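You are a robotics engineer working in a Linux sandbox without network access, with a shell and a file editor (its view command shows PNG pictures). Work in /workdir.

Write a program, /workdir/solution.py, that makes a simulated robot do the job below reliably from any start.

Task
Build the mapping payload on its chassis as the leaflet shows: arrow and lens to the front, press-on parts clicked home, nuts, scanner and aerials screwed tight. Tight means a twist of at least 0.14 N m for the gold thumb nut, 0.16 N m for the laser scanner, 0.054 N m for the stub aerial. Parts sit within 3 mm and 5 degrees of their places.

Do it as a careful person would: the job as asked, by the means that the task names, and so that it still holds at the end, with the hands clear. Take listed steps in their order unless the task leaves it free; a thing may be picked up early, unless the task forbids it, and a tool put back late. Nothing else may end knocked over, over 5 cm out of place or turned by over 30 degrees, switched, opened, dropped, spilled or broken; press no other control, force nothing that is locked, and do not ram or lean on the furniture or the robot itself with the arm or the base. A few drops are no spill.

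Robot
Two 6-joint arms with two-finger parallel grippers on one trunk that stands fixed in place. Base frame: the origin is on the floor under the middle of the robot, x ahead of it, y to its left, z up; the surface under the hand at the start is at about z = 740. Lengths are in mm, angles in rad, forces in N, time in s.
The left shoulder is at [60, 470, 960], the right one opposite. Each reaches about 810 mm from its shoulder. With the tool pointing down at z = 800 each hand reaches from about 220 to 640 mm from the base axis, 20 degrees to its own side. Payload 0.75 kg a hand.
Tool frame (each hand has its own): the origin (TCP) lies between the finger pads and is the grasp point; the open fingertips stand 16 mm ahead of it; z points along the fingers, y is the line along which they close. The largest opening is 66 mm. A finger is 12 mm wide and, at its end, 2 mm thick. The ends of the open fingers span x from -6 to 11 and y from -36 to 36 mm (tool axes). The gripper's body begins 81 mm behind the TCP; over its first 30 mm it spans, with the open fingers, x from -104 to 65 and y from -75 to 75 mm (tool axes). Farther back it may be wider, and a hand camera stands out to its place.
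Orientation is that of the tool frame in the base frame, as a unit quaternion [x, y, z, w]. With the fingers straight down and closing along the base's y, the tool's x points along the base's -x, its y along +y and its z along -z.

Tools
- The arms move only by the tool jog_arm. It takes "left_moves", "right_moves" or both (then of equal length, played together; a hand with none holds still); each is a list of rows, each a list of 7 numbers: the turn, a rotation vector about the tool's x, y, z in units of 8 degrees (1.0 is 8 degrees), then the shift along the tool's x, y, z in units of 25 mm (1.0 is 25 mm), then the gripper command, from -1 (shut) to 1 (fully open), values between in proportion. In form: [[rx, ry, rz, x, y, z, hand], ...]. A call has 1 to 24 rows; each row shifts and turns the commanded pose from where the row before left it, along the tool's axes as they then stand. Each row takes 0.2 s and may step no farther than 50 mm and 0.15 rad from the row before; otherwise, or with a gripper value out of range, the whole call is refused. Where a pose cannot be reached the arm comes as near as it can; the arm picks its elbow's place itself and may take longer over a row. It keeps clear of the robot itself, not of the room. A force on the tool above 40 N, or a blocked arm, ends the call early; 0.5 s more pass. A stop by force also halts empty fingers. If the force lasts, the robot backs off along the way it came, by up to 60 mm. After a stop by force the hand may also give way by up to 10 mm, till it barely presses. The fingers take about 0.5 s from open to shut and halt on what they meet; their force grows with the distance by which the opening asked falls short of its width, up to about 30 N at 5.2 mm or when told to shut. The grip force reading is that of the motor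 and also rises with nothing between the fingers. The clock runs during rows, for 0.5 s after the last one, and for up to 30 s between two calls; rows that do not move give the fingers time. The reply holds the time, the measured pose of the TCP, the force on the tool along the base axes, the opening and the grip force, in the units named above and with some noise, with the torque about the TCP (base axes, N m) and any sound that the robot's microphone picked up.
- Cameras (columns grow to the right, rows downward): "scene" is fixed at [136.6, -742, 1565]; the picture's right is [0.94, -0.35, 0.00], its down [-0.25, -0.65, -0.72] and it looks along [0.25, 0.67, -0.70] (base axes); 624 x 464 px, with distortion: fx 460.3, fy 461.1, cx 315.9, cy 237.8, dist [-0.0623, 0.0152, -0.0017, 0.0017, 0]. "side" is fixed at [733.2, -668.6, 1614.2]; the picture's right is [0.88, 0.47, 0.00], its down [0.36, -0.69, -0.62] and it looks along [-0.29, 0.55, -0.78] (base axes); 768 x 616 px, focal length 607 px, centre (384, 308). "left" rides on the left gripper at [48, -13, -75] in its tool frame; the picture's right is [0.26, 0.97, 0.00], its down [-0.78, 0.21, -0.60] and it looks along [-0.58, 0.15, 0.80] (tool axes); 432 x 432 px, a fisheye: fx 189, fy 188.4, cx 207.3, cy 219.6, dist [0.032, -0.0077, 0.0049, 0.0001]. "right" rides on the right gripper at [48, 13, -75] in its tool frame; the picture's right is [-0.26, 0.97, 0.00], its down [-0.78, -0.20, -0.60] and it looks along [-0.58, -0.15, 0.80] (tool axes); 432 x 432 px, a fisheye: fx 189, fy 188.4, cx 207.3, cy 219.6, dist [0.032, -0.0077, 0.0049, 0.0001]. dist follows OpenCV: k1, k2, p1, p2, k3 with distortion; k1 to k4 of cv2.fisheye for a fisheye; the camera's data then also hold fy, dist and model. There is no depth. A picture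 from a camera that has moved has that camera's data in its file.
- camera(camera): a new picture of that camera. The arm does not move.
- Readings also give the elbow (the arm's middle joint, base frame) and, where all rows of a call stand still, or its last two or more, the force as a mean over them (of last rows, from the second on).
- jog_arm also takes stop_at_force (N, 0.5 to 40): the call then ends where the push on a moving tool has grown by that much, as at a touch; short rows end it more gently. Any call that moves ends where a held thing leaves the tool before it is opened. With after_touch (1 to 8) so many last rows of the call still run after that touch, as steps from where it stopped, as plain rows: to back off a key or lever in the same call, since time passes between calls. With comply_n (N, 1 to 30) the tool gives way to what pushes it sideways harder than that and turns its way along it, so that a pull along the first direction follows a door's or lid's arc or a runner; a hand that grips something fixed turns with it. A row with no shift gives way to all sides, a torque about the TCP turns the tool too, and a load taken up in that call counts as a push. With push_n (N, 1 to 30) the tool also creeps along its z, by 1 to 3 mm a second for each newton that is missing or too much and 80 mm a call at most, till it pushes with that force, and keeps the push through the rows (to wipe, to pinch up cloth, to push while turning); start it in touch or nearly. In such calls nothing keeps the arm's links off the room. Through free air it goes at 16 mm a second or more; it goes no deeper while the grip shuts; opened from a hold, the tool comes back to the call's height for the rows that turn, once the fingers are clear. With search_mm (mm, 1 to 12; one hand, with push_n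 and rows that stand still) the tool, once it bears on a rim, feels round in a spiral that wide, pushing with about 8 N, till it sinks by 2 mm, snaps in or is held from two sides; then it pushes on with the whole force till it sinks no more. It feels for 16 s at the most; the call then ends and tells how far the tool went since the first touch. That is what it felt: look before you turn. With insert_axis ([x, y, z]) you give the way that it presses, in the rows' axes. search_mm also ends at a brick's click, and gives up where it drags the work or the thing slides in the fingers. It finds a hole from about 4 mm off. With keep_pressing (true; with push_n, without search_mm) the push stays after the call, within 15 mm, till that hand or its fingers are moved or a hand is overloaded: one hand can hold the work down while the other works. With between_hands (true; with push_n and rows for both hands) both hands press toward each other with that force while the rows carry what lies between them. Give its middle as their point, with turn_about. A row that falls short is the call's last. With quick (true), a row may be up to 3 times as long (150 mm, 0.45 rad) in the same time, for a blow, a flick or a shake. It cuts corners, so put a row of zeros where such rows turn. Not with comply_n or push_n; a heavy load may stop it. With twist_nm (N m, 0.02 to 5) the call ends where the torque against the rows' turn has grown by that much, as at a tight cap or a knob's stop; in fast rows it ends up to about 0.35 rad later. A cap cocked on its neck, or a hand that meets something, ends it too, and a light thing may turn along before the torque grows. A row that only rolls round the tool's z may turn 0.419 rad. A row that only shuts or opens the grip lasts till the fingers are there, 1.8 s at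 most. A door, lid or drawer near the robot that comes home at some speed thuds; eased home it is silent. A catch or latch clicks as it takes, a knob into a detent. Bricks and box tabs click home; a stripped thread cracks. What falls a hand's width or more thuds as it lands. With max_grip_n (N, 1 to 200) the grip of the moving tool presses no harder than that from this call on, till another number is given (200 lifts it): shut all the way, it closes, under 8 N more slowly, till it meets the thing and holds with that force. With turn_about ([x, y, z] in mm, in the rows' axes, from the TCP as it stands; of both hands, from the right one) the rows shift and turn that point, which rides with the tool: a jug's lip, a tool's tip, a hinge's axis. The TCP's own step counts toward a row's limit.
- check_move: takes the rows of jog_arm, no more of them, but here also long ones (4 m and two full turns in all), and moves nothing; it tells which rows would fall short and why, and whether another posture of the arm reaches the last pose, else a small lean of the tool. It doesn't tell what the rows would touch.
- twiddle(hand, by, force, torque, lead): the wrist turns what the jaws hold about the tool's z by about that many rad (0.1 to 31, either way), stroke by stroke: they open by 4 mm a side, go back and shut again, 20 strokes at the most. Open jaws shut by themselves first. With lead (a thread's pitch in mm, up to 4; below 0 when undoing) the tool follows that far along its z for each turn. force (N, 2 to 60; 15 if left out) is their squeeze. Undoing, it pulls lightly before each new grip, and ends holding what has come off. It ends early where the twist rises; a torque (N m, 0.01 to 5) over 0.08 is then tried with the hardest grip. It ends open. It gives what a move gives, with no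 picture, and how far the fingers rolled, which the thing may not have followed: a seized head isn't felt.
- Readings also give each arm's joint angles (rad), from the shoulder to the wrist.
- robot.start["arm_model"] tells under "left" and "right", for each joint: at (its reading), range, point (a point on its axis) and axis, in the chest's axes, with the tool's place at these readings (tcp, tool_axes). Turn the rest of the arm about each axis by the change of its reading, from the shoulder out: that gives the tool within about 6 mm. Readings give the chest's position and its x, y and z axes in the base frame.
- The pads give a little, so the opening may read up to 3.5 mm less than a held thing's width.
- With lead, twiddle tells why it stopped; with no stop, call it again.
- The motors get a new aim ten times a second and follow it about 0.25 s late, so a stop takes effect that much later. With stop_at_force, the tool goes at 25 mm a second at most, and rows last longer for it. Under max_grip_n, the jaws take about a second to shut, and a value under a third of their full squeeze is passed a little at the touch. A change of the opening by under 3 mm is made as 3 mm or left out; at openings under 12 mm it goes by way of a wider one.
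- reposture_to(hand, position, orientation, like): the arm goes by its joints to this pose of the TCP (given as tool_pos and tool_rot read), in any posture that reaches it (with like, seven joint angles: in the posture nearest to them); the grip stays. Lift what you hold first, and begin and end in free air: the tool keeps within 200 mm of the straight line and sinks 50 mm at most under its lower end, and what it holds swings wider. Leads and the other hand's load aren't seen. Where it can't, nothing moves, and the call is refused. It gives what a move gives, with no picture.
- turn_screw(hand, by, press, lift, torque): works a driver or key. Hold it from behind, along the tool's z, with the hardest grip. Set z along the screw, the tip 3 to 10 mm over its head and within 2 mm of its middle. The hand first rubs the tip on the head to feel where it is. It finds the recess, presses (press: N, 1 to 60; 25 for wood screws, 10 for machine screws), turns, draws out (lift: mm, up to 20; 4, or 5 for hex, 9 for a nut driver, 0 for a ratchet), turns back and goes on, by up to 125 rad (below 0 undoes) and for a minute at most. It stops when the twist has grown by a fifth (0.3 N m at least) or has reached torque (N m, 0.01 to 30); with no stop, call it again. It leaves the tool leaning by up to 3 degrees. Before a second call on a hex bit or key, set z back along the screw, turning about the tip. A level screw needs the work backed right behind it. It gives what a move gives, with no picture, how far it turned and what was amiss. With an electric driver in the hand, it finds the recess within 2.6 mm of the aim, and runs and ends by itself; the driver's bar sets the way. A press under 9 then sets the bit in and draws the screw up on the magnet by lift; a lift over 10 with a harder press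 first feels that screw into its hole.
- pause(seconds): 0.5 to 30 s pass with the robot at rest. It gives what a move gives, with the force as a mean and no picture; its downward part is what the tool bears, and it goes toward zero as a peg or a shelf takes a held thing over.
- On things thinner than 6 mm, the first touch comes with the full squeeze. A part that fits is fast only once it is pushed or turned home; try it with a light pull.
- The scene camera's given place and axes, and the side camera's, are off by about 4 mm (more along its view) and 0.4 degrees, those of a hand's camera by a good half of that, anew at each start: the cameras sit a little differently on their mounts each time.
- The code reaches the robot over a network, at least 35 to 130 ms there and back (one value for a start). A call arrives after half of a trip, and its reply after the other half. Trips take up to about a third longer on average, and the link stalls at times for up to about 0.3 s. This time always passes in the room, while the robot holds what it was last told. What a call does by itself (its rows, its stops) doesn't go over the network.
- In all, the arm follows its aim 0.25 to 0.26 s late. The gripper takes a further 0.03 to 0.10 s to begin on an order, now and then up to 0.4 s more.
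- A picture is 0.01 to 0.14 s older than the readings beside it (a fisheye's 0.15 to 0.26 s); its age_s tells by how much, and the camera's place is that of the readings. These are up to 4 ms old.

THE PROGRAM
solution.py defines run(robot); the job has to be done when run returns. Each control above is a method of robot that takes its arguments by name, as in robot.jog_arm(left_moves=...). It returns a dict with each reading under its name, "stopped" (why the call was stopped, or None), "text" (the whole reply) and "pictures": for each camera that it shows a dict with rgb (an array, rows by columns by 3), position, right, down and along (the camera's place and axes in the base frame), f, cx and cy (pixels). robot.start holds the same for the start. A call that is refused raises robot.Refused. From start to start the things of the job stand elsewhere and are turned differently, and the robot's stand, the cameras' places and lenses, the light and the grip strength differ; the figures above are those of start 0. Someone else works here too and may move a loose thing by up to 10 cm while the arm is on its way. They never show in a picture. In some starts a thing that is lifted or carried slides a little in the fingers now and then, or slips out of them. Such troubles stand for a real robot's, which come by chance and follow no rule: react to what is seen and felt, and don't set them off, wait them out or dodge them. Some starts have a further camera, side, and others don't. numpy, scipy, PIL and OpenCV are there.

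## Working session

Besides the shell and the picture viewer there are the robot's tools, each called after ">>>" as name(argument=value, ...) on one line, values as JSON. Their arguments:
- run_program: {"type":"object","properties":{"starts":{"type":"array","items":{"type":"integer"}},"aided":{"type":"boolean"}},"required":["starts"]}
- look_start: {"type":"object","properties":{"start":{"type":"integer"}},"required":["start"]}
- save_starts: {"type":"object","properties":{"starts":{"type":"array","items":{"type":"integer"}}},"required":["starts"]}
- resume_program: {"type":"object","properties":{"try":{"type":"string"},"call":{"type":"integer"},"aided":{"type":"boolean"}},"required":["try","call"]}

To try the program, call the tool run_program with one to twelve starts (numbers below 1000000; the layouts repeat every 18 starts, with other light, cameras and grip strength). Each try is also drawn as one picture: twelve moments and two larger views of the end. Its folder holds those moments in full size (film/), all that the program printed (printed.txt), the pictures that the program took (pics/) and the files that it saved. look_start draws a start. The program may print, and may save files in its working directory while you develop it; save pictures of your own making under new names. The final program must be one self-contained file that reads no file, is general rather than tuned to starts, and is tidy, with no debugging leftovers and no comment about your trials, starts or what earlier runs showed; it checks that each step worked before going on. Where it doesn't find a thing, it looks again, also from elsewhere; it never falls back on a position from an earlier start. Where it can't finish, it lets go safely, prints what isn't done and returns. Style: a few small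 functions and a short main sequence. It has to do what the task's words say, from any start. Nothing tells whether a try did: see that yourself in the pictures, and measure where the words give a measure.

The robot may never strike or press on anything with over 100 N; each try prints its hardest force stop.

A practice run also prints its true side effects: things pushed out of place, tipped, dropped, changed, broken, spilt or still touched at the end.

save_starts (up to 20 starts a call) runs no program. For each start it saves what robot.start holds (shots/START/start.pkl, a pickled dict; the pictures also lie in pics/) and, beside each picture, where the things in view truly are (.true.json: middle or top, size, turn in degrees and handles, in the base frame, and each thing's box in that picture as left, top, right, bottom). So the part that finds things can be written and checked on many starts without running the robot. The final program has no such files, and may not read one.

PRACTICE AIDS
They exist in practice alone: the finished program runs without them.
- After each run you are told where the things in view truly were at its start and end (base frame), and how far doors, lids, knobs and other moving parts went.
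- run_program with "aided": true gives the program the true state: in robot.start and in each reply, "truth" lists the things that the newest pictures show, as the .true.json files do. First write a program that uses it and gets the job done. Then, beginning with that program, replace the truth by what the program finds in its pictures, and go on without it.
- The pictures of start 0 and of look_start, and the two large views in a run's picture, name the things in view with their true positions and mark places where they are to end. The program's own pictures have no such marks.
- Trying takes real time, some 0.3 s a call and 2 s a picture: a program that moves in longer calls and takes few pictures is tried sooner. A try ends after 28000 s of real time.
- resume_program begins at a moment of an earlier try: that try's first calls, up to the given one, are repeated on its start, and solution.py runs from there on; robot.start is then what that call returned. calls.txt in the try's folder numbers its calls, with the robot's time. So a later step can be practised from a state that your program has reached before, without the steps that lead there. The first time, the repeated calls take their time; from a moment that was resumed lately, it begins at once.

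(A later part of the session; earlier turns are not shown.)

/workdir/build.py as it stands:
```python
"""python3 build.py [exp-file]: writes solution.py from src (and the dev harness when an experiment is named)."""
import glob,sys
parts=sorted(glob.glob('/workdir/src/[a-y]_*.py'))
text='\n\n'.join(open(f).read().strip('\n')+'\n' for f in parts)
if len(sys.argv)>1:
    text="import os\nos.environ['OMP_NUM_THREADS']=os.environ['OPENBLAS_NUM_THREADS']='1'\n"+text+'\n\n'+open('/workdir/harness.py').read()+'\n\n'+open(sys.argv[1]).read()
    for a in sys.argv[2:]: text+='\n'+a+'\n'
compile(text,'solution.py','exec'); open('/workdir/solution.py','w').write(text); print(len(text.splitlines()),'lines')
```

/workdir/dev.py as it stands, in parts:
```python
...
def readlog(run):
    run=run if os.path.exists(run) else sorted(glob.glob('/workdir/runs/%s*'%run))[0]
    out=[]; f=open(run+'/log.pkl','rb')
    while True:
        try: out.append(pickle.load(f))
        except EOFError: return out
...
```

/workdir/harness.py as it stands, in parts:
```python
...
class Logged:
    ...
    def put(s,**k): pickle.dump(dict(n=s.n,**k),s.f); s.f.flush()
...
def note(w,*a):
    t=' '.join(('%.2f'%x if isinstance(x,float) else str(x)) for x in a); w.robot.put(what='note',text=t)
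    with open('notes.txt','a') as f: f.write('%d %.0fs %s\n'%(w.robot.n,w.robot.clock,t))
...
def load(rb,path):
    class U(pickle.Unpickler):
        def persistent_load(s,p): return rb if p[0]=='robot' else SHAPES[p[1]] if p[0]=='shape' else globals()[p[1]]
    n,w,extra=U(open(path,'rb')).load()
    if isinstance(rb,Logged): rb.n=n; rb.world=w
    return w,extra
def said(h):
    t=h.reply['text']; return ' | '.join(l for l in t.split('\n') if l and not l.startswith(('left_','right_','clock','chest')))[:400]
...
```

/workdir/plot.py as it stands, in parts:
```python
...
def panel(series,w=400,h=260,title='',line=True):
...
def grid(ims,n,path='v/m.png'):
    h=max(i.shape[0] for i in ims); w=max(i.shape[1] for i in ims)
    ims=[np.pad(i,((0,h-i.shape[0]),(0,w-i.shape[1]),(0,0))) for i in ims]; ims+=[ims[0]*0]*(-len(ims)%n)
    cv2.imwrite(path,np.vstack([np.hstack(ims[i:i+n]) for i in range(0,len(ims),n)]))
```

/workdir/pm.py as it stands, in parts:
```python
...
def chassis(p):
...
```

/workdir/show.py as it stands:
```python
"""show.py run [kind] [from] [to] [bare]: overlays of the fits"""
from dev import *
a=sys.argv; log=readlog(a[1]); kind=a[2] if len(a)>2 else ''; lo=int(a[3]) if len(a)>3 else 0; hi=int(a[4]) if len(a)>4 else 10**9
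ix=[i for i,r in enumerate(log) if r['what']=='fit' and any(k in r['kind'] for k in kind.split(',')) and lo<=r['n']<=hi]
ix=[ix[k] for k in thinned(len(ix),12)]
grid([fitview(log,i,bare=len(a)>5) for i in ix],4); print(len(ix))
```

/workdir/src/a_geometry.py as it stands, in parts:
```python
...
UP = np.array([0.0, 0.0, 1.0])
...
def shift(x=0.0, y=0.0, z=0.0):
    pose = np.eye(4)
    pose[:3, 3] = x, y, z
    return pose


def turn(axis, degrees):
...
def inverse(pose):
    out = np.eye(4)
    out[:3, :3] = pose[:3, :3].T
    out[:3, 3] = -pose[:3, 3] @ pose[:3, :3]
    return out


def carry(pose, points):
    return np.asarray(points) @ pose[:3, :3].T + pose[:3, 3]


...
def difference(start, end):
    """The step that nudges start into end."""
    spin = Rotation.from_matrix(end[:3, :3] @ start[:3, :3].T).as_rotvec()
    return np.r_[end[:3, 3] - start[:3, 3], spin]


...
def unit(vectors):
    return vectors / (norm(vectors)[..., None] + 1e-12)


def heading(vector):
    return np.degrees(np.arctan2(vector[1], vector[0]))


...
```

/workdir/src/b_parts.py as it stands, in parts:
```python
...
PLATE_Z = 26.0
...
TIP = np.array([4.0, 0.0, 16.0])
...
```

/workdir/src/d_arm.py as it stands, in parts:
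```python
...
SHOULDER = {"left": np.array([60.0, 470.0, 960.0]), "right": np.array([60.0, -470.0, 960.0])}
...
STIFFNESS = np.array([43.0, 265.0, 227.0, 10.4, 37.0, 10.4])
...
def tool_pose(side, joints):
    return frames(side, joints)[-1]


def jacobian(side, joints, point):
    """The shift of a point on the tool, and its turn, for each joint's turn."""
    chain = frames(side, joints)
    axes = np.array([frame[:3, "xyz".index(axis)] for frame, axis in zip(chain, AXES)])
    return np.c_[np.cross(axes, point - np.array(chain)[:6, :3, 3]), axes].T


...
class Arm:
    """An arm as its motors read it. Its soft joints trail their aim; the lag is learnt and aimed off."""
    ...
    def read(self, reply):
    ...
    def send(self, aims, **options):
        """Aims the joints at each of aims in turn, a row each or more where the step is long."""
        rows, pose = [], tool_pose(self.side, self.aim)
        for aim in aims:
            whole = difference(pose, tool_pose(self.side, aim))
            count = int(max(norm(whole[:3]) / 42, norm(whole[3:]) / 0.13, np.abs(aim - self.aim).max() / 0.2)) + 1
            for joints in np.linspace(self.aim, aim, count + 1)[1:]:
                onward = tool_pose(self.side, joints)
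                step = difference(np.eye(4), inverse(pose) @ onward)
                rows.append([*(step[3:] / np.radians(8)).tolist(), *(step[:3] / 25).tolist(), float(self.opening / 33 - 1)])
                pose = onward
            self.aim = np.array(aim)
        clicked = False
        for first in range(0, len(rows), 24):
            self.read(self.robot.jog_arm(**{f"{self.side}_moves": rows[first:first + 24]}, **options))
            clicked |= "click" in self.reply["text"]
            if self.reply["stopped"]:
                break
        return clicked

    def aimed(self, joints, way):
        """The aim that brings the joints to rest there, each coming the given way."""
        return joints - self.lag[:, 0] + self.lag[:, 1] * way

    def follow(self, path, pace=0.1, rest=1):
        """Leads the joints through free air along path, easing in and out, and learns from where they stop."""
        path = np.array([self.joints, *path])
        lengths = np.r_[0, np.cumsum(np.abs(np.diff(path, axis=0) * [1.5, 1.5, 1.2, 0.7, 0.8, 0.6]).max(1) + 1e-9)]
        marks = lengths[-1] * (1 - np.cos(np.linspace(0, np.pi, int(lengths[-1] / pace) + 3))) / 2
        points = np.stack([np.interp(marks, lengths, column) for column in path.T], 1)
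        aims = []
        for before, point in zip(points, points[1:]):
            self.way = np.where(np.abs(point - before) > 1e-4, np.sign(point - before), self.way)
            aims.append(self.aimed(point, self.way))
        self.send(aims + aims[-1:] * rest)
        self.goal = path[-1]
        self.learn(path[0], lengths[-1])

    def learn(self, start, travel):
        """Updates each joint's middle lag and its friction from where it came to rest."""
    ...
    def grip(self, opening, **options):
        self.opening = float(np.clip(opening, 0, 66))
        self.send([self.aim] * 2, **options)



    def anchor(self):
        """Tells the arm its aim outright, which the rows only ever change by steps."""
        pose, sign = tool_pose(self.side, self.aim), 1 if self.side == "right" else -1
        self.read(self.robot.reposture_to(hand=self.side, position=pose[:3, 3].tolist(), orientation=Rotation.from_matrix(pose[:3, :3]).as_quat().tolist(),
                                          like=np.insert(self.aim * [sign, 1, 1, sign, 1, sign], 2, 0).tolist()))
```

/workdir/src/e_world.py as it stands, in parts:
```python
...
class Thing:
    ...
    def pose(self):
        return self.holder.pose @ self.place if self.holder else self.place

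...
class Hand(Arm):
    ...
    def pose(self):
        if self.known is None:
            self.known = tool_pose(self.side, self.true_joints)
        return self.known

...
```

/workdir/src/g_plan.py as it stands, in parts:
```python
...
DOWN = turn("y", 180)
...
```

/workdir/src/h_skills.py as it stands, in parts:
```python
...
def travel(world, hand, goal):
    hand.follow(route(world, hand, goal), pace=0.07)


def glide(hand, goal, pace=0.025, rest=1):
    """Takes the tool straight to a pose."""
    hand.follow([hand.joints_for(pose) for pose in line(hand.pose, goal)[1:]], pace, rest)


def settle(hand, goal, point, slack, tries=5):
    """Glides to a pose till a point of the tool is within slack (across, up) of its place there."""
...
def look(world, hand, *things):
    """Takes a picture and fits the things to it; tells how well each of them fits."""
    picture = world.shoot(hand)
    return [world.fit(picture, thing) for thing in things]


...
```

```bash
cd /workdir; cat > t5.py <<'EOF'
from dev import *
from scipy.optimize import least_squares
for run in ('013_start6','013_start17'):
  log=readlog(run)
  for side in SHOULDER:
    R=[r for r in log if r['what']=='K' and r['side']==side]
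    E=np.array([r['aim']-r['q'] for r in R]); W=np.array([np.r_[r['F'],r['T']] for r in R]); Js=[]
    for r in R:
        J=jacobian(side,r['q'],tool_pose(side,r['q'])[:3,3]); J[:3]*=1e-3; Js.append(J)
    g=np.arange(len(R))//36; Ec=E-np.array([E[g==k].mean(0) for k in g])
    print(run,side,'mean e',E[:36].mean(0)*1e3,E[36:].mean(0)*1e3,'sd',Ec.std(0)*1e3)
    for name,fn,sl in (('pinv',lambda J:np.linalg.pinv(J[:3].T),slice(0,3)),('full',lambda J:np.linalg.inv(J.T)[:3],slice(0,3)),('Tpinv',lambda J:np.linalg.pinv(J[3:].T),slice(3,6)),('Tfull',lambda J:np.linalg.inv(J.T)[3:],slice(3,6))):
        A=np.vstack([np.c_[-fn(J)*e,np.eye(3)*(k==0),np.eye(3)*(k==1)] for J,e,k in zip(Js,Ec,g)]); b=W[:,sl].ravel(); k=np.linalg.lstsq(A,b,rcond=None)[0]; print('  ',name,k[:6],'res %.3f of %.3f'%(np.std(A@k-b),W[:,sl].std(0).mean()))
    for k in (0,1):
        A=np.c_[Ec[g==k],np.ones(36)]; M=np.linalg.lstsq(A,W[g==k],rcond=None)[0]
        if run.endswith('6') and side=='left': print(np.std(A@M-W[g==k],0)); print(M.T[:,:6]); print(Js[36*k+3].T@M.T[:,:6])
EOF
python3 t5.py
```

```text
013_start6 left mean e [  1.15 -17.22  -5.2   -1.18  -0.2    0.89] [  0.36 -17.57  -7.35  -3.94  -2.41   1.74] sd [ 2.37 15.12  6.7   7.02  3.69  7.66]
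   pinv [ 56.77  81.52 215.96  57.43  97.11  -0.  ] res 1.477 of 3.204
   full [ 49.33  78.68 131.35  -0.93 -22.51  -2.78] res 1.074 of 3.204
   Tpinv [ 4.7  -1.23 16.3   3.92 56.23  6.12] res 0.079 of 0.084
   Tfull [-4.18 -0.76 -7.15  0.23 13.17  0.05] res 0.079 of 0.084
[1.32 0.57 0.64 0.05 0.11 0.03]
[[-255.31 -235.87  489.63   81.95  345.48  154.43]
 [ -10.88   96.25 -190.13  -44.89 -126.22  -36.23]
 [-133.88  131.31  173.72   18.86   31.91   73.13]
 [ -11.5    -0.37   -3.36  -11.42   -2.7     0.14]
 [ -17.57   -1.13   -5.68    7.96  -11.63    8.98]
 [  -0.55   -0.01   -0.46    9.43   -0.31    5.54]]
[[ -43.19   -3.19    9.44    6.64    9.38   16.75]
 [  41.13  -37.13  -98.26   -8.91  -42.5   -26.97]
 [  93.32   49.84 -230.69  -33.62 -144.61  -64.15]
 [ -20.56   -0.45   -0.99  -18.58    3.59   -1.92]
 [  26.26   49.5  -111.71  -15.77  -85.3   -23.29]
 [   1.34    0.05    0.71   -9.66    0.79   -5.89]]
[1.2  0.84 0.53 0.07 0.1  0.03]
[[-203.5  -169.74  440.51   -0.84  111.88   49.2 ]
 [-104.05  112.84 -315.57  -51.21  -75.1   -36.8 ]
 [  28.51  186.94  102.63   15.68  -44.08   18.78]
 [   5.44    0.35   -3.     -1.52  -14.82   -1.42]
 [  -0.67    0.51   -5.94   -1.65  -18.54   -0.37]
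 [  -4.49   -0.52    0.3     2.07    0.31    3.45]]
[[-101.5    -4.13    0.87  -18.      2.41    2.91]
 [  -2.4   -71.8  -100.2   -12.13  -13.77  -15.16]
 [  29.98    9.23 -235.49  -18.11  -56.71  -29.54]
 [  -4.11   -0.08    1.28   -3.69   -0.76   -2.92]
 [  15.49   12.71 -107.15   -8.99  -40.77  -13.31]
 [   6.44    0.42    0.31   -1.87   -1.05   -3.38]]
013_start6 right mean e [  0.65 -15.56  -5.85  -0.96  -0.18   1.42] [  0.68 -18.12  -4.96  -2.5   -2.59   2.31] sd [ 3.03 15.33  6.18  7.82  4.21  8.26]
   pinv [ 64.95  76.56 241.64  66.16  96.49   0.  ] res 1.570 of 3.353
   full [ 46.74  83.75 140.1    1.22   3.62  -3.8 ] res 1.015 of 3.353
   Tpinv [ 0.38 -3.11  1.31  1.81 85.04  5.71] res 0.075 of 0.092
   Tfull [ 3.68 -1.7  -0.46 -0.03 20.11 -0.06] res 0.077 of 0.092
013_start17 left mean e [  0.62 -17.45  -4.65  -0.08  -1.32   0.55] [  0.94 -19.06  -5.33  -4.48  -3.28   3.08] sd [ 2.49 16.26  6.82  8.69  4.58  9.24]
   pinv [ 38.72  79.67 177.36  45.43  62.71   0.  ] res 1.458 of 3.084
   full [ 35.84  76.73 101.87   2.33  -4.04  -3.93] res 1.223 of 3.084
   Tpinv [ 0.69 -1.45 24.41  2.21 81.69  4.07] res 0.086 of 0.101
   Tfull [ -0.17  -2.19 -10.25  -0.04  18.39   0.09] res 0.088 of 0.101
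013_start17 right mean e [  0.04 -15.3   -4.63  -0.41  -0.94   1.76] [  0.38 -18.01  -5.65  -4.23  -1.42   4.56] sd [ 2.58 15.05  5.62  7.78  4.62  8.9 ]
   pinv [ 48.66  70.95 205.1   63.92  73.51  -0.  ] res 1.450 of 2.931
   full [ 41.51  72.82 104.57  -1.04   7.01  -3.03] res 1.300 of 2.931
   Tpinv [ 0.56 -7.46 21.    2.38 85.55  5.67] res 0.092 of 0.110
   Tfull [ 3.33 -6.02 -8.58 -0.22 20.05  0.1 ] res 0.093 of 0.110
```

```bash
cd /workdir; sed -i 's/^STIFFNESS = .*/STIFFNESS = np.array([50.0, 80.0, 200.0, 15.0, 50.0, 8.0])/' src/d_arm.py; cat > e3.py <<'EOF'
def experiment(rb):
    w,ex=load(rb,'/workdir/runs/010_start6/ck_cal.pkl'); rng=np.random.default_rng(0); h=w.hands[1]
    top=carry(w.chassis.pose,[-56,-112,PLATE_Z+54])
    for sw,ln,ro in ((0,10,0),(0,35,0),(40,30,0)):
        T=shift(*top)@turn('z',heading(top-SHOULDER['right'])+sw)@turn('y',-ln)@DOWN@turn('z',ro)@shift(-4,0,-8)
        h.opening=30; travel(w,h,shift(z=40)@T); h.anchor(); glide(h,shift(z=30)@T); look(w,h,w.chassis); settle(h,T,TIP,(1,1)); h.grip(0); h.send([h.aim]*2)
        base=h.aimed(h.joints,0*h.way); J=jacobian(h.side,h.true_joints,top)[:3]*1e-3
        for i in range(30):
            F=unit(rng.normal(size=3))*rng.uniform(12,22); q1=base+J.T@F/STIFFNESS
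            h.send(list(np.linspace(h.aim,q1,5)[1:])+[q1]*1); h.send([q1]*3); rb.put(what='K',side=h.side,aim=h.aim.copy(),q=h.joints.copy(),F=h.force,T=h.torque,want=F,g=(sw,ln),stop=h.reply['stopped'])
            if h.reply['stopped']: note(w,'stopped',h.reply['stopped'])
        h.send(list(np.linspace(h.aim,base,5)[1:])); h.grip(30); glide(h,shift(z=40)@T)
EOF
python3 build.py e3.py
```

```text
1285 lines
```

>>> resume_program(try="runs/010_start6", call=41)

```text
start 6: the program ran to its end; ended at 419 s after 222 calls; force stops 49, the hardest at 58 N; side effects: none; picture: runs/014_start6/film.png
truly, at the start (base frame, mm): sensor deck middle [616.0, 322.0, 771.0], turned 89.0 degrees; red heat sink middle [341.0, 262.0, 749.0], turned 42.0 degrees; orange motion sensor middle [434.0, 271.0, 750.0], turned 25.0 degrees; blue bridge middle [615.0, -339.0, 767.0], turned 81.0 degrees; blue damper middle [307.0, 114.0, 748.0], turned 92.0 degrees; blue damper middle [428.0, 405.0, 748.0], turned 98.0 degrees; blue damper middle [565.0, 84.0, 748.0], turned 10.0 degrees; blue damper middle [609.0, 41.0, 748.0], turned -172.0 degrees; computer board middle [308.0, -38.0, 748.0], turned 19.0 degrees; small fan middle [228.0, 120.0, 746.0], turned -96.0 degrees; white camera middle [513.0, -322.0, 751.0], turned -97.0 degrees; gold thumb nut middle [421.0, -224.0, 746.0], turned 168.0 degrees; gold thumb nut middle [324.0, -261.0, 746.0], turned -121.0 degrees; laser scanner middle [317.0, -329.0, 766.0], turned -58.0 degrees; red data drive middle [238.0, -430.0, 746.0], turned -52.0 degrees; stub aerial middle [472.0, -301.0, 787.0], turned -90.0 degrees
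truly, at the end (base frame, mm): sensor deck middle [616.0, 322.0, 771.0], turned 89.0 degrees; red heat sink middle [341.0, 262.0, 749.0], turned 42.0 degrees; orange motion sensor middle [434.0, 271.0, 750.0], turned 25.0 degrees; blue bridge middle [615.0, -339.0, 767.0], turned 81.0 degrees; blue damper middle [307.0, 114.0, 748.0], turned 92.0 degrees; blue damper middle [428.0, 405.0, 748.0], turned 98.0 degrees; blue damper middle [565.0, 84.0, 748.0], turned 10.0 degrees; blue damper middle [609.0, 41.0, 748.0], turned -172.0 degrees; computer board middle [308.0, -38.0, 748.0], turned 19.0 degrees; small fan middle [228.0, 120.0, 746.0], turned -96.0 degrees; white camera middle [513.0, -322.0, 751.0], turned -97.0 degrees; gold thumb nut middle [421.0, -224.0, 746.0], turned 168.0 degrees; gold thumb nut middle [324.0, -261.0, 746.0], turned -121.0 degrees; laser scanner middle [317.0, -329.0, 766.0], turned -58.0 degrees; red data drive middle [238.0, -430.0, 746.0], turned -52.0 degrees; stub aerial middle [472.0, -301.0, 787.0], turned -90.0 degrees
```

```bash
cd /workdir; head -c 600 runs/014_start6/notes.txt; python3 - <<'EOF'
from dev import *
log=readlog('014')
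R=[r for r in log if r['what']=='K']
for g in range(3):
    for r in R[30*g:30*g+9]: print(r['n'],r['want'],r['F'],r['T'],(r['aim']-r['q'])*1e3,r['stop'])
    print()
print([ (r['n']) for r in log if r['what']=='jog_arm' and r['reply']['stopped']])
EOF
```

```text
54 [ 2.3  -2.41 11.7 ] [ -8.95   6.76 -21.06] [ 0.5   0.03 -0.11] [-32.8  -82.06 -20.12 -31.49 -11.73  -0.75] None
56 [-7.1   4.79 17.29] [ 22.73 -15.03 -21.46] [-0.48 -0.43  0.27] [  87.57 -112.91  -26.08   66.02  -10.04   14.56] None
58 [-5.37 -9.65 -4.76] [ 7.44 21.68 12.65] [ 0.66 -0.24 -0.1 ] [-24.39  36.06  21.28 -31.02  43.27  -0.33] None
60 [-12.08  -1.14  -6.48] [31.45 -4.16 22.56] [-0.68 -0.6   0.26] [82.29 44.49 20.71 65.95 37.76 13.48] None
62 [-11.74  -6.82   8.88] [ 27.53  10.79 -13.37] [ 0.33 -0.6  -0.04] [ 41.65 -42.03   7.44  23.41  39.11  12.63] None
64 [-1.56 16.55 -8.06] [0.97 1.29 1.08] [-0.47 -0.03 -0.07] [135.78  18.97 -13.49  88.46 -42.42  13.29] None
66 [ 16.79   1.75 -13.81] [-1.94 -1.45  1.33] [0.2  0.13 0.14] [-115.09   45.91    1.68  -88.82  -60.3    11.7 ] None
68 [ -6.44   3.1  -14.19] [2.   2.22 0.02] [-0.18 -0.01 -0.11] [76.96 72.17 36.15 38.92 -9.74 13.88] None
70 [-3.99 13.54  5.37] [2.24 2.74 1.87] [-0.51 -0.01 -0.04] [130.25 -62.77 -10.35  92.44 -56.2   23.17] None

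128 [ 9.81 10.52  0.94] [-14.01 -14.98   0.08] [-0.58  0.8   0.16] [  3.47 -52.74 -23.23 -40.11 -48.66  39.24] None
130 [ -1.49  -8.47 -15.66] [-2.1  -1.93  0.55] [ 0.3  -0.08  0.02] [-43.76  86.62  46.03 -26.58  62.52   7.99] None
132 [-5.38 -9.75 -9.87] [ 8.35  3.07 -1.14] [-0.18  0.42  0.02] [-26.2   59.09  41.13  -3.33  64.98  -9.56] None
134 [ 5.65 20.84 -0.22] [  4.15 -20.34 -17.  ] [-0.69  0.68  0.06] [ 97.63 -51.58 -36.39  91.98 -53.96 -67.08] None
136 [  9.64   7.9  -16.25] [-8.1  10.22  9.8 ] [0.33 0.34 0.01] [-13.    56.75  -0.48  24.82  14.51 -29.23] None
138 [6.42 8.01 7.01] [ -2.82   6.35 -32.54] [-0.13  0.63  0.02] [  8.4  -80.09 -33.97  28.46 -32.48 -27.23] None
140 [  1.97  -2.21 -11.73] [ 5.85 31.3   0.  ] [ 1.08 -0.45  0.  ] [-25.64  51.99  18.3   10.02  40.79 -23.49] None
142 [-8.6  11.56 -3.09] [ 28.04   0.14 -11.02] [ 0.03 -0.29  0.07] [138.75  -3.92  -0.7   52.41   7.94 -13.45] None
144 [-17.7  -10.64  -0.24] [ 2.09  1.26 -0.3 ] [0.28 0.1  0.01] [ 54.28  18.33  40.1   53.04  73.01 -41.38] None

202 [10.31 -2.75  6.8 ] [-21.11  13.   -12.26] [-0.1   0.31  0.28] [-90.72 -73.05 -26.22   1.09 -36.08   9.71] None
204 [21.31  2.41 -4.62] [-4.58 -2.93  0.53] [ 0.16 -0.27 -0.25] [-136.91  -24.01  -32.87   -9.86  -77.17   -2.36] None
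206 [ -5.27 -19.83   3.28] [ 0.86  2.63 -0.29] [ 0.01 -0.07 -0.12] [ -98.77  -11.37   23.42 -101.24   33.56    3.82] None
208 [ 13.14 -11.35   9.91] [-31.36  -6.33  -8.51] [-0.25  0.63  0.57] [-167.3   -85.44  -33.41  -71.47  -34.71   17.23] None
210 [ -9.67   2.37 -12.04] [-2.73 -2.47  1.1 ] [ 0.01 -0.26 -0.15] [ 86.6   64.65  16.55 -45.55  60.74  14.94] None
212 [ -8.35  -5.37 -12.64] [-2.58 24.11  2.41] [-0.12 -0.11 -0.1 ] [  26.76   75.07   23.01 -102.25   57.29   19.17] None
214 [-0.08 10.48 -8.33] [-16.33 -15.48  -5.26] [-0.23  0.23  0.56] [ 75.35  22.33 -20.62  -7.46  25.6   28.73] None
216 [-9.03 -5.27 17.56] [-2.9  -0.37 -0.01] [-0.04 -0.37 -0.27] [  38.72 -104.75  -33.32  -35.49   57.33   48.25] None
218 [ -7.27 -12.45  -9.08] [-2.23 -1.35  1.18] [-0.29 -0.33 -0.08] [ -29.27   58.68   23.94 -138.24   54.9    29.38] None

[63, 65, 67, 69, 71, 75, 77, 79, 83, 87, 89, 91, 93, 95, 99, 101, 103, 105, 107, 109, 111, 113, 129, 143, 145, 149, 155, 157, 159, 161, 163, 165, 169, 171, 175, 179, 181, 203, 205, 209, 215, 217, 221, 223, 227, 231, 233, 235, 237, 239, 241, 245, 253, 255, 257, 259, 263]head: cannot open 'runs/014_start6/notes.txt' for reading: No such file or directory
```

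```bash
cd /workdir; cat > t5.py <<'EOF'
from dev import *
D=[]
for run,side,ok in (('014','right',lambda n:54<=n<=62 or 127<=n<=128 or 201<=n<=202),('011','left',lambda n:68<=n<=97)):
  for r in readlog(run):
    if r['what']=='jog_arm' and ok(r['n']) and side+'_mean force' in r['reply']:
        a=Arm.__new__(Arm); a.side=side; a.read(r['reply']); J=jacobian(side,a.joints,tool_pose(side,a.joints)[:3,3]); J[:3]*=1e-3
        D.append((r['aims'][side]-a.joints,-J.T@np.r_[a.force,a.torque],side))
ims=[]
for j in range(6):
    S=[([d[0][j]*1e3 for d in D if d[2]==s],[d[1][j] for d in D if d[2]==s]) for s in SHOULDER]
    ims.append(panel(S,line=False,title='j%d '%j+' '.join('%.0f'%(1e3*np.polyfit(*s,1)[0]) for s in S)))
grid(ims,3)
EOF
python3 t5.py
```

```text
(no output)
```

View /workdir/v/m.png

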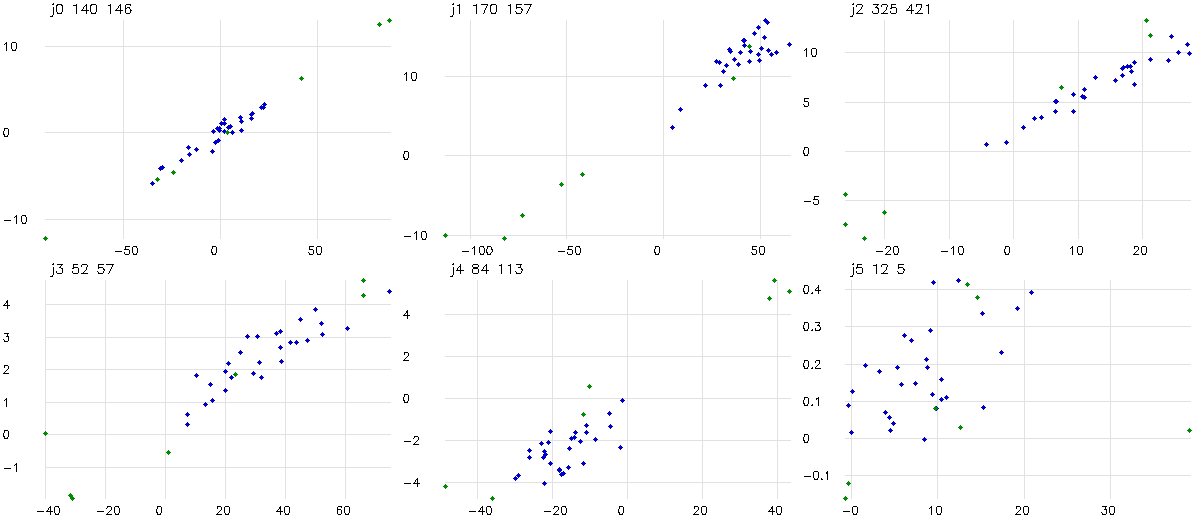

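```bash
cd /workdir; sed -i 's/^STIFFNESS = .*/STIFFNESS = np.array([145.0, 160.0, 340.0, 55.0, 100.0, 10.0])/' src/d_arm.py; cat > e3.py <<'EOF'
def experiment(rb):
    w,ex=load(rb,'/workdir/runs/010_start6/ck_cal.pkl'); rng=np.random.default_rng(0); h=w.hands[1]
    for xy,sw,ln,ro in (((0,-50),0,15,0),((0,-50),0,45,0),((0,-50),60,35,0),((0,-50),-50,35,0),((20,40),0,40,0),((-20,-200),0,0,0)):
        top=carry(w.chassis.pose,[*xy,PLATE_Z if xy[1]>-150 else 0])
        T=shift(*top)@turn('z',heading(top-SHOULDER['right'])+sw)@turn('y',-ln)@DOWN@turn('z',ro)@shift(-9 if ln else -4,0,-16)
        if xy[1]<-150: T=shift(-130,130)@T; top=top+[-130,130,0]; continue
        h.opening=0; travel(w,h,shift(z=45)@T); h.anchor(); glide(h,shift(z=25)@T); glide(h,shift(z=8)@T,rest=3); F0=h.force.copy(); note(w,'free',F0,(h.aim-h.joints)*1e3); lag=h.lag.copy()
        glide(h,shift(z=-1)@T,rest=3); h.lag=lag
        base=h.aim.copy(); J=jacobian(h.side,h.true_joints,top)[:3]*1e-3
        for F in (0,4,8,12,16,20,24,12,0):
            q1=base+J.T@[0,0,-F]/STIFFNESS
            h.send(list(np.linspace(h.aim,q1,3)[1:])+[q1]*4); rb.put(what='K',side=h.side,aim=h.aim.copy(),q=h.joints.copy(),F=h.force,T=h.torque,want=F,g=(sw,ln),stop=h.reply['stopped'])
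            r=unit((top-SHOULDER['right'])*[1,1,0]); B=np.array([r,np.cross(UP,r),UP])
            note(w,F,B@(h.force-F0),B@(h.pose[:3,3]-T[:3,3]),h.reply['stopped'] or '')
        glide(h,shift(z=40)@T)
EOF
python3 build.py e3.py
```

```text
1288 lines
```

>>> resume_program(try="runs/010_start6", call=41)

```text
start 6: the program ran to its end; ended at 188 s after 35 calls; force stops 3, the hardest at 43 N; side effects: none; picture: runs/015_start6/film.png
truly, at the start (base frame, mm): sensor deck middle [616.0, 322.0, 771.0], turned 89.0 degrees; red heat sink middle [341.0, 262.0, 749.0], turned 42.0 degrees; orange motion sensor middle [434.0, 271.0, 750.0], turned 25.0 degrees; blue bridge middle [615.0, -339.0, 767.0], turned 81.0 degrees; blue damper middle [307.0, 114.0, 748.0], turned 92.0 degrees; blue damper middle [428.0, 405.0, 748.0], turned 98.0 degrees; blue damper middle [565.0, 84.0, 748.0], turned 10.0 degrees; blue damper middle [609.0, 41.0, 748.0], turned -172.0 degrees; computer board middle [308.0, -38.0, 748.0], turned 19.0 degrees; small fan middle [228.0, 120.0, 746.0], turned -96.0 degrees; white camera middle [513.0, -322.0, 751.0], turned -97.0 degrees; gold thumb nut middle [421.0, -224.0, 746.0], turned 168.0 degrees; gold thumb nut middle [324.0, -261.0, 746.0], turned -121.0 degrees; laser scanner middle [317.0, -329.0, 766.0], turned -58.0 degrees; red data drive middle [238.0, -430.0, 746.0], turned -52.0 degrees; stub aerial middle [472.0, -301.0, 787.0], turned -90.0 degrees
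truly, at the end (base frame, mm): sensor deck middle [616.0, 322.0, 771.0], turned 89.0 degrees; red heat sink middle [341.0, 262.0, 749.0], turned 42.0 degrees; orange motion sensor middle [434.0, 271.0, 750.0], turned 25.0 degrees; blue bridge middle [615.0, -339.0, 767.0], turned 81.0 degrees; blue damper middle [307.0, 114.0, 748.0], turned 92.0 degrees; blue damper middle [428.0, 405.0, 748.0], turned 98.0 degrees; blue damper middle [565.0, 84.0, 748.0], turned 10.0 degrees; blue damper middle [609.0, 41.0, 748.0], turned -172.0 degrees; computer board middle [308.0, -38.0, 748.0], turned 19.0 degrees; small fan middle [228.0, 120.0, 746.0], turned -96.0 degrees; white camera middle [513.0, -322.0, 751.0], turned -97.0 degrees; gold thumb nut middle [421.0, -224.0, 746.0], turned 168.0 degrees; gold thumb nut middle [324.0, -261.0, 746.0], turned -121.0 degrees; laser scanner middle [317.0, -329.0, 766.0], turned -58.0 degrees; red data drive middle [238.0, -430.0, 746.0], turned -52.0 degrees; stub aerial middle [472.0, -301.0, 787.0], turned -90.0 degrees
de
    hand.follow([hand.joints_for(pose) for pose in line(hand.pose, goal)[1:]], pace, rest)
    ~~~~~~~~~~~^^^^^^^^^^^^^^^^^^^^^^^^^^^^^^^^^^^^^^^^^^^^^^^^^^^^^^^^^^^^^^^^^^^^^^^^^^^
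  File "solution.py", line 633, in follow
    self.send(aims + aims[-1:] * rest)
    ~~~~~~~~~^^^^^^^^^^^^^^^^^^^^^^^^^
  File "solution.py", line 613, in send
    self.read(self.robot.jog_arm(**{f"{self.side}_moves": rows[first:first + 24]}, **options))
              ~~~~~~~~~~~~~~~~~~^^^^^^^^^^^^^^^^^^^^^^^^^^^^^^^^^^^^^^^^^^^^^^^^^^^^^^^^^^^^^
  File "solution.py", line 1227, in call
    r=getattr(s.robot,name)(**k); s.n+=1; s.clock=r.get('clock',s.clock)
           ~~~~~~~~~~~~^^
Refused: row 1 steps farther than a row can; nothing moved
```

```bash
cd /workdir; cat runs/015_start6/notes.txt | cut -d' ' -f3-
```

```text
free [2.01 2.28 3.05] [-2.23 -5.41  1.19  1.75 -6.05  4.42]
0 [-4.44 -0.07  8.5 ] [0.1  2.49 0.85] 
4 [-5.05  0.12 16.46] [0.17 2.43 0.65] 
8 [-4.64 -0.27 20.77] [0.27 2.37 0.57] 
12 [-10.13   0.21  22.65] [0.22 2.42 0.49] 
16 [-6.24  0.22 28.14] [0.28 2.35 0.36] 
20 [-10.67  -0.19  32.49] [0.23 1.91 0.52] 
24 [-4.43  0.51 37.6 ] [0.05 0.9  1.31] stopped in row 4 (right hand): the force on the tool passed its limit at 40 N (the readings are from after the stop); the commanded pose is now the measured one
12 [-2.49 -0.59 -7.43] [4.13 0.9  9.79] 
0 [-3.58  0.02 -7.84] [14.68  0.86 39.46] 
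free [0.5 0.3 1.6] [   4.45   60.32   -9.29 -296.89   -1.38  290.18]
0 [-8.36  1.66  2.13] [-10.43  21.38  -1.  ] 
4 [-6.85  4.36  4.21] [-10.29  21.15  -0.89] 
8 [-10.89   8.03  10.58] [-10.06  19.14  -1.27] 
12 [-13.18  11.56  14.78] [-9.55 17.08 -1.15] 
16 [-17.79  16.61  18.68] [-9.45 15.64 -1.29] 
20 [-21.05  19.23  22.49] [-9.33 15.07 -1.59] 
24 [-12.21   1.     5.9 ] [-8.68 15.67 -0.85] stopped in row 2 (right hand): the force on the tool passed its limit at 43 N (the readings are from after the stop); the commanded pose is now the measured one
12 [-0.3  -1.17 -5.92] [-9.46 37.9   3.2 ] 
0 [ 7.62  0.37 -6.54] [-4.63 67.92 27.2 ] 
```

```bash
cd /workdir; python3 - <<'EOF'
s=open('src/d_arm.py').read()
s=s.replace('''            if self.reply["stopped"]:
                break
''','''            if self.reply["stopped"]:
                self.aim = self.joints.copy()
                break
''')
s=s.replace('''    def follow(self, path, pace=0.1, rest=1):''','''    def follow(self, path, pace=0.1, rest=1, free=True):''')
s=s.replace('''        self.learn(path[0], lengths[-1])''','''        if free and not self.reply["stopped"]:
            self.learn(path[0], lengths[-1])''')
open('src/d_arm.py','w').write(s)
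s=open('src/h_skills.py').read()
s=s.replace('def glide(hand, goal, pace=0.025, rest=1):','def glide(hand, goal, pace=0.025, rest=1, free=True):').replace('[1:]], pace, rest)','[1:]], pace, rest, free)')
open('src/h_skills.py','w').write(s)
EOF
cat > e2.py <<'EOF'
def experiment(rb):
    w,ex=load(rb,'/workdir/runs/010_start6/ck_over.pkl'); var=ex['var']; h=w.hands[0]; x=h.load
    goal=lambda z,dx=0,dy=0: shift(dx,dy,z)@w.chassis.pose@var@inverse(x.place)
    at=lambda: difference(w.chassis.pose@var,x.pose)*[1,1,1,57,57,57]
    glide(h,goal(14)); glide(h,goal(10))
    for d in [(0.8,0),(0.8,1),(0.8,-1),(0.8,2),(0.8,-2)]:
        glide(h,goal(16,*d)); glide(h,goal(8,*d)); a=at(); glide(h,goal(5,*d),rest=3,free=False); note(w,'try',d,a[:3],'->',at()[:3],h.force,said(h)[70:])
        base=h.aim.copy(); J=jacobian(h.side,h.true_joints,x.pose[:3,3])[:3]*1e-3; look(w,h,x)
        for F in (2,4,6,9,12,15,18):
            q1=base+J.T@[0,0,-F]/STIFFNESS
            c=h.send(list(np.linspace(h.aim,q1,3)[1:])+[q1]*3); note(w,F,at(),h.force,said(h)[70:])
            if F in (6,18) or c: look(w,h,x)
            if c: return
        h.send([base]*2)
EOF
python3 build.py e2.py
```

```text
1289 lines
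```

>>> resume_program(try="runs/010_start6", call=62)

```text
start 6: the program ran to its end; ended at 224 s after 72 calls; force stops 0; side effects: mp damper is still touched; picture: runs/016_start6/film.png
truly, at the start (base frame, mm): sensor deck middle [616.0, 322.0, 771.0], turned 89.0 degrees; red heat sink middle [341.0, 262.0, 749.0], turned 42.0 degrees; orange motion sensor middle [434.0, 271.0, 750.0], turned 25.0 degrees; blue bridge middle [615.0, -339.0, 767.0], turned 81.0 degrees; blue damper middle [307.0, 114.0, 748.0], turned 92.0 degrees; blue damper middle [428.0, 405.0, 748.0], turned 98.0 degrees; blue damper middle [565.0, 84.0, 748.0], turned 10.0 degrees; blue damper middle [609.0, 41.0, 748.0], turned -172.0 degrees; computer board middle [308.0, -38.0, 748.0], turned 19.0 degrees; small fan middle [228.0, 120.0, 746.0], turned -96.0 degrees; white camera middle [513.0, -322.0, 751.0], turned -97.0 degrees; gold thumb nut middle [421.0, -224.0, 746.0], turned 168.0 degrees; gold thumb nut middle [324.0, -261.0, 746.0], turned -121.0 degrees; laser scanner middle [317.0, -329.0, 766.0], turned -58.0 degrees; red data drive middle [238.0, -430.0, 746.0], turned -52.0 degrees; stub aerial middle [472.0, -301.0, 787.0], turned -90.0 degrees
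truly, at the end (base frame, mm): sensor deck middle [616.0, 322.0, 771.0], turned 89.0 degrees; red heat sink middle [341.0, 262.0, 749.0], turned 42.0 degrees; blue bridge middle [615.0, -339.0, 767.0], turned 81.0 degrees; blue damper middle [436.0, 98.0, 779.0], turned 44.0 degrees; blue damper middle [428.0, 405.0, 748.0], turned 98.0 degrees; blue damper middle [565.0, 84.0, 748.0], turned 10.0 degrees; blue damper middle [609.0, 41.0, 748.0], turned -172.0 degrees; computer board middle [308.0, -38.0, 748.0], turned 19.0 degrees; small fan middle [228.0, 120.0, 746.0], turned -96.0 degrees; white camera middle [513.0, -322.0, 751.0], turned -97.0 degrees; gold thumb nut middle [421.0, -224.0, 746.0], turned 168.0 degrees; gold thumb nut middle [324.0, -261.0, 746.0], turned -121.0 degrees; laser scanner middle [317.0, -329.0, 766.0], turned -58.0 degrees; red data drive middle [238.0, -430.0, 746.0], turned -52.0 degrees; stub aerial middle [472.0, -301.0, 787.0], turned -90.0 degrees; marker ball middle [481.0, -443.0, 751.0], turned -142.0 degrees
```

```bash
cd /workdir; cat runs/016_start6/notes.txt | cut -d' ' -f1,3-; python3 show.py 016 damper 0 999 bare
```

```text
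67 try (0.8, 0) [ 0.58 -0.93  9.68] -> [ 0.06 -1.21  5.74] [-6.99  3.91  5.17] 
69 2 [ 0.42 -1.18  5.62 -0.11 -0.42  0.06] [-5.55  3.12  7.3 ] 
70 4 [ 0.61 -1.47  5.58 -0.32 -0.25  0.16] [-5.44  3.22 10.81] 
71 6 [ 0.85 -1.53  5.54 -0.34 -0.39  0.09] [-6.08  3.77 14.68] 
73 9 [ 1.34 -1.63  5.53 -0.35 -0.35  0.26] [-4.36  2.64 18.08] 
74 12 [ 1.49 -1.67  5.55 -0.33 -0.39  0.23] [-6.64  3.08 21.5 ] 
75 15 [ 1.68 -1.81  5.4  -0.37 -0.46  0.2 ] [-2.89  1.47 24.22] 
76 18 [ 1.    0.38  1.99  0.14 -0.2   0.1 ] [-4.12  3.55 26.  ] 
81 try (0.8, 1) [0.39 1.52 6.01] -> [1.72 1.32 5.08] [-5.03  3.1   3.71] 
83 2 [1.12 1.35 2.29 0.16 0.07 0.15] [-5.47  3.58  5.64] 
84 4 [1.07 1.39 2.27 0.15 0.25 0.18] [-4.7   2.62  7.25] 
85 6 [1.15 1.14 2.28 0.14 0.13 0.08] [-2.49  2.43  9.82] 
87 9 [ 1.01  1.15  2.1   0.15  0.11 -0.02] [-4.41  2.54 13.74] 
88 12 [0.85 0.81 2.01 0.25 0.5  0.05] [-3.04  2.21 17.9 ] 
89 15 [ 0.81  0.25  1.78  0.17  0.11 -0.17] [-2.91  2.47 21.5 ] 
90 18 [ 0.71  0.15  1.76  0.07  0.22 -0.12] [-1.68  0.57 25.4 ] 
95 try (0.8, -1) [ 0.68 -0.89  9.57] -> [ 0.19 -0.61  4.29] [-4.92  3.93  4.07] 
97 2 [ 0.1  -0.6   2.32  0.19 -0.16 -0.21] [-6.04  4.01  6.37] 
98 4 [ 0.36 -0.84  2.21  0.13 -0.02 -0.09] [-3.99  3.12  8.15] 
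99 6 [ 0.77 -1.33  2.22  0.09 -0.21  0.  ] [-1.56  2.39 10.33] 
101 9 [ 0.71 -1.34  1.96  0.23 -0.08 -0.1 ] [-5.63  3.18 15.44] 
102 12 [ 0.73 -1.5   1.96  0.1  -0.16 -0.19] [-5.56  4.37 20.21] 
103 15 [ 0.61 -1.74  1.71  0.11  0.13 -0.02] [-3.53  2.48 21.79] 
104 18 [ 0.52 -2.24  1.31  0.14 -0.16 -0.12] [ 0.28 -0.69 22.91] 
109 try (0.8, 2) [1.42 2.5  7.04] -> [0.65 2.03 4.76] [ 1.89 -0.53  2.75] 
111 2 [-0.07  2.58  2.72  0.07 -0.07  0.03] [ 2.76 -0.79  4.73] 
112 4 [-0.15  2.93  2.34  0.07  0.18  0.26] [-0.72  2.63  9.15] 
113 6 [-0.27  3.64  1.78  0.09  0.16  0.14] [-1.19  1.79 11.15] 
115 9 [-0.27  4.    1.5   0.14  0.43  0.27] [-0.15  2.02 15.18] 
116 12 [-0.24  4.09  1.4   0.15  0.34  0.22] [-2.63  3.9  20.06] 
117 15 [-0.1   4.27  1.38  0.21  0.48  0.24] [-3.31  4.37 25.05] 
118 18 [0.03 4.28 1.39 0.21 0.33 0.16] [ 0.19  3.7  28.59] 
123 try (0.8, -2) [ 0.61 -1.25  8.16] -> [ 0.52 -1.34  3.75] [-6.48  3.76  4.17] 
125 2 [ 1.01 -1.79  2.88  0.21 -0.02  0.1 ] [-5.77  3.21  5.82] 
126 4 [ 0.38 -2.07  1.62  0.27  0.08  0.04] [-5.99  3.03  7.19] 
127 6 [ 0.44 -2.25  1.55  0.19  0.12  0.02] [-4.57  2.55  9.82] 
129 9 [ 0.59 -2.55  1.38  0.1   0.03 -0.08] [-5.49  3.64 15.82] 
130 12 [ 0.58 -2.57  1.22  0.09  0.15 -0.02] [-2.87  1.12 17.24] 
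131 15 [ 0.61 -2.63  1.2   0.1   0.15 -0.06] [-5.67  1.57 21.05] 
132 18 [-0.01 -4.1  -0.07  0.2   0.14 -0.07] [-0.7  -3.32 20.95] 
12
```

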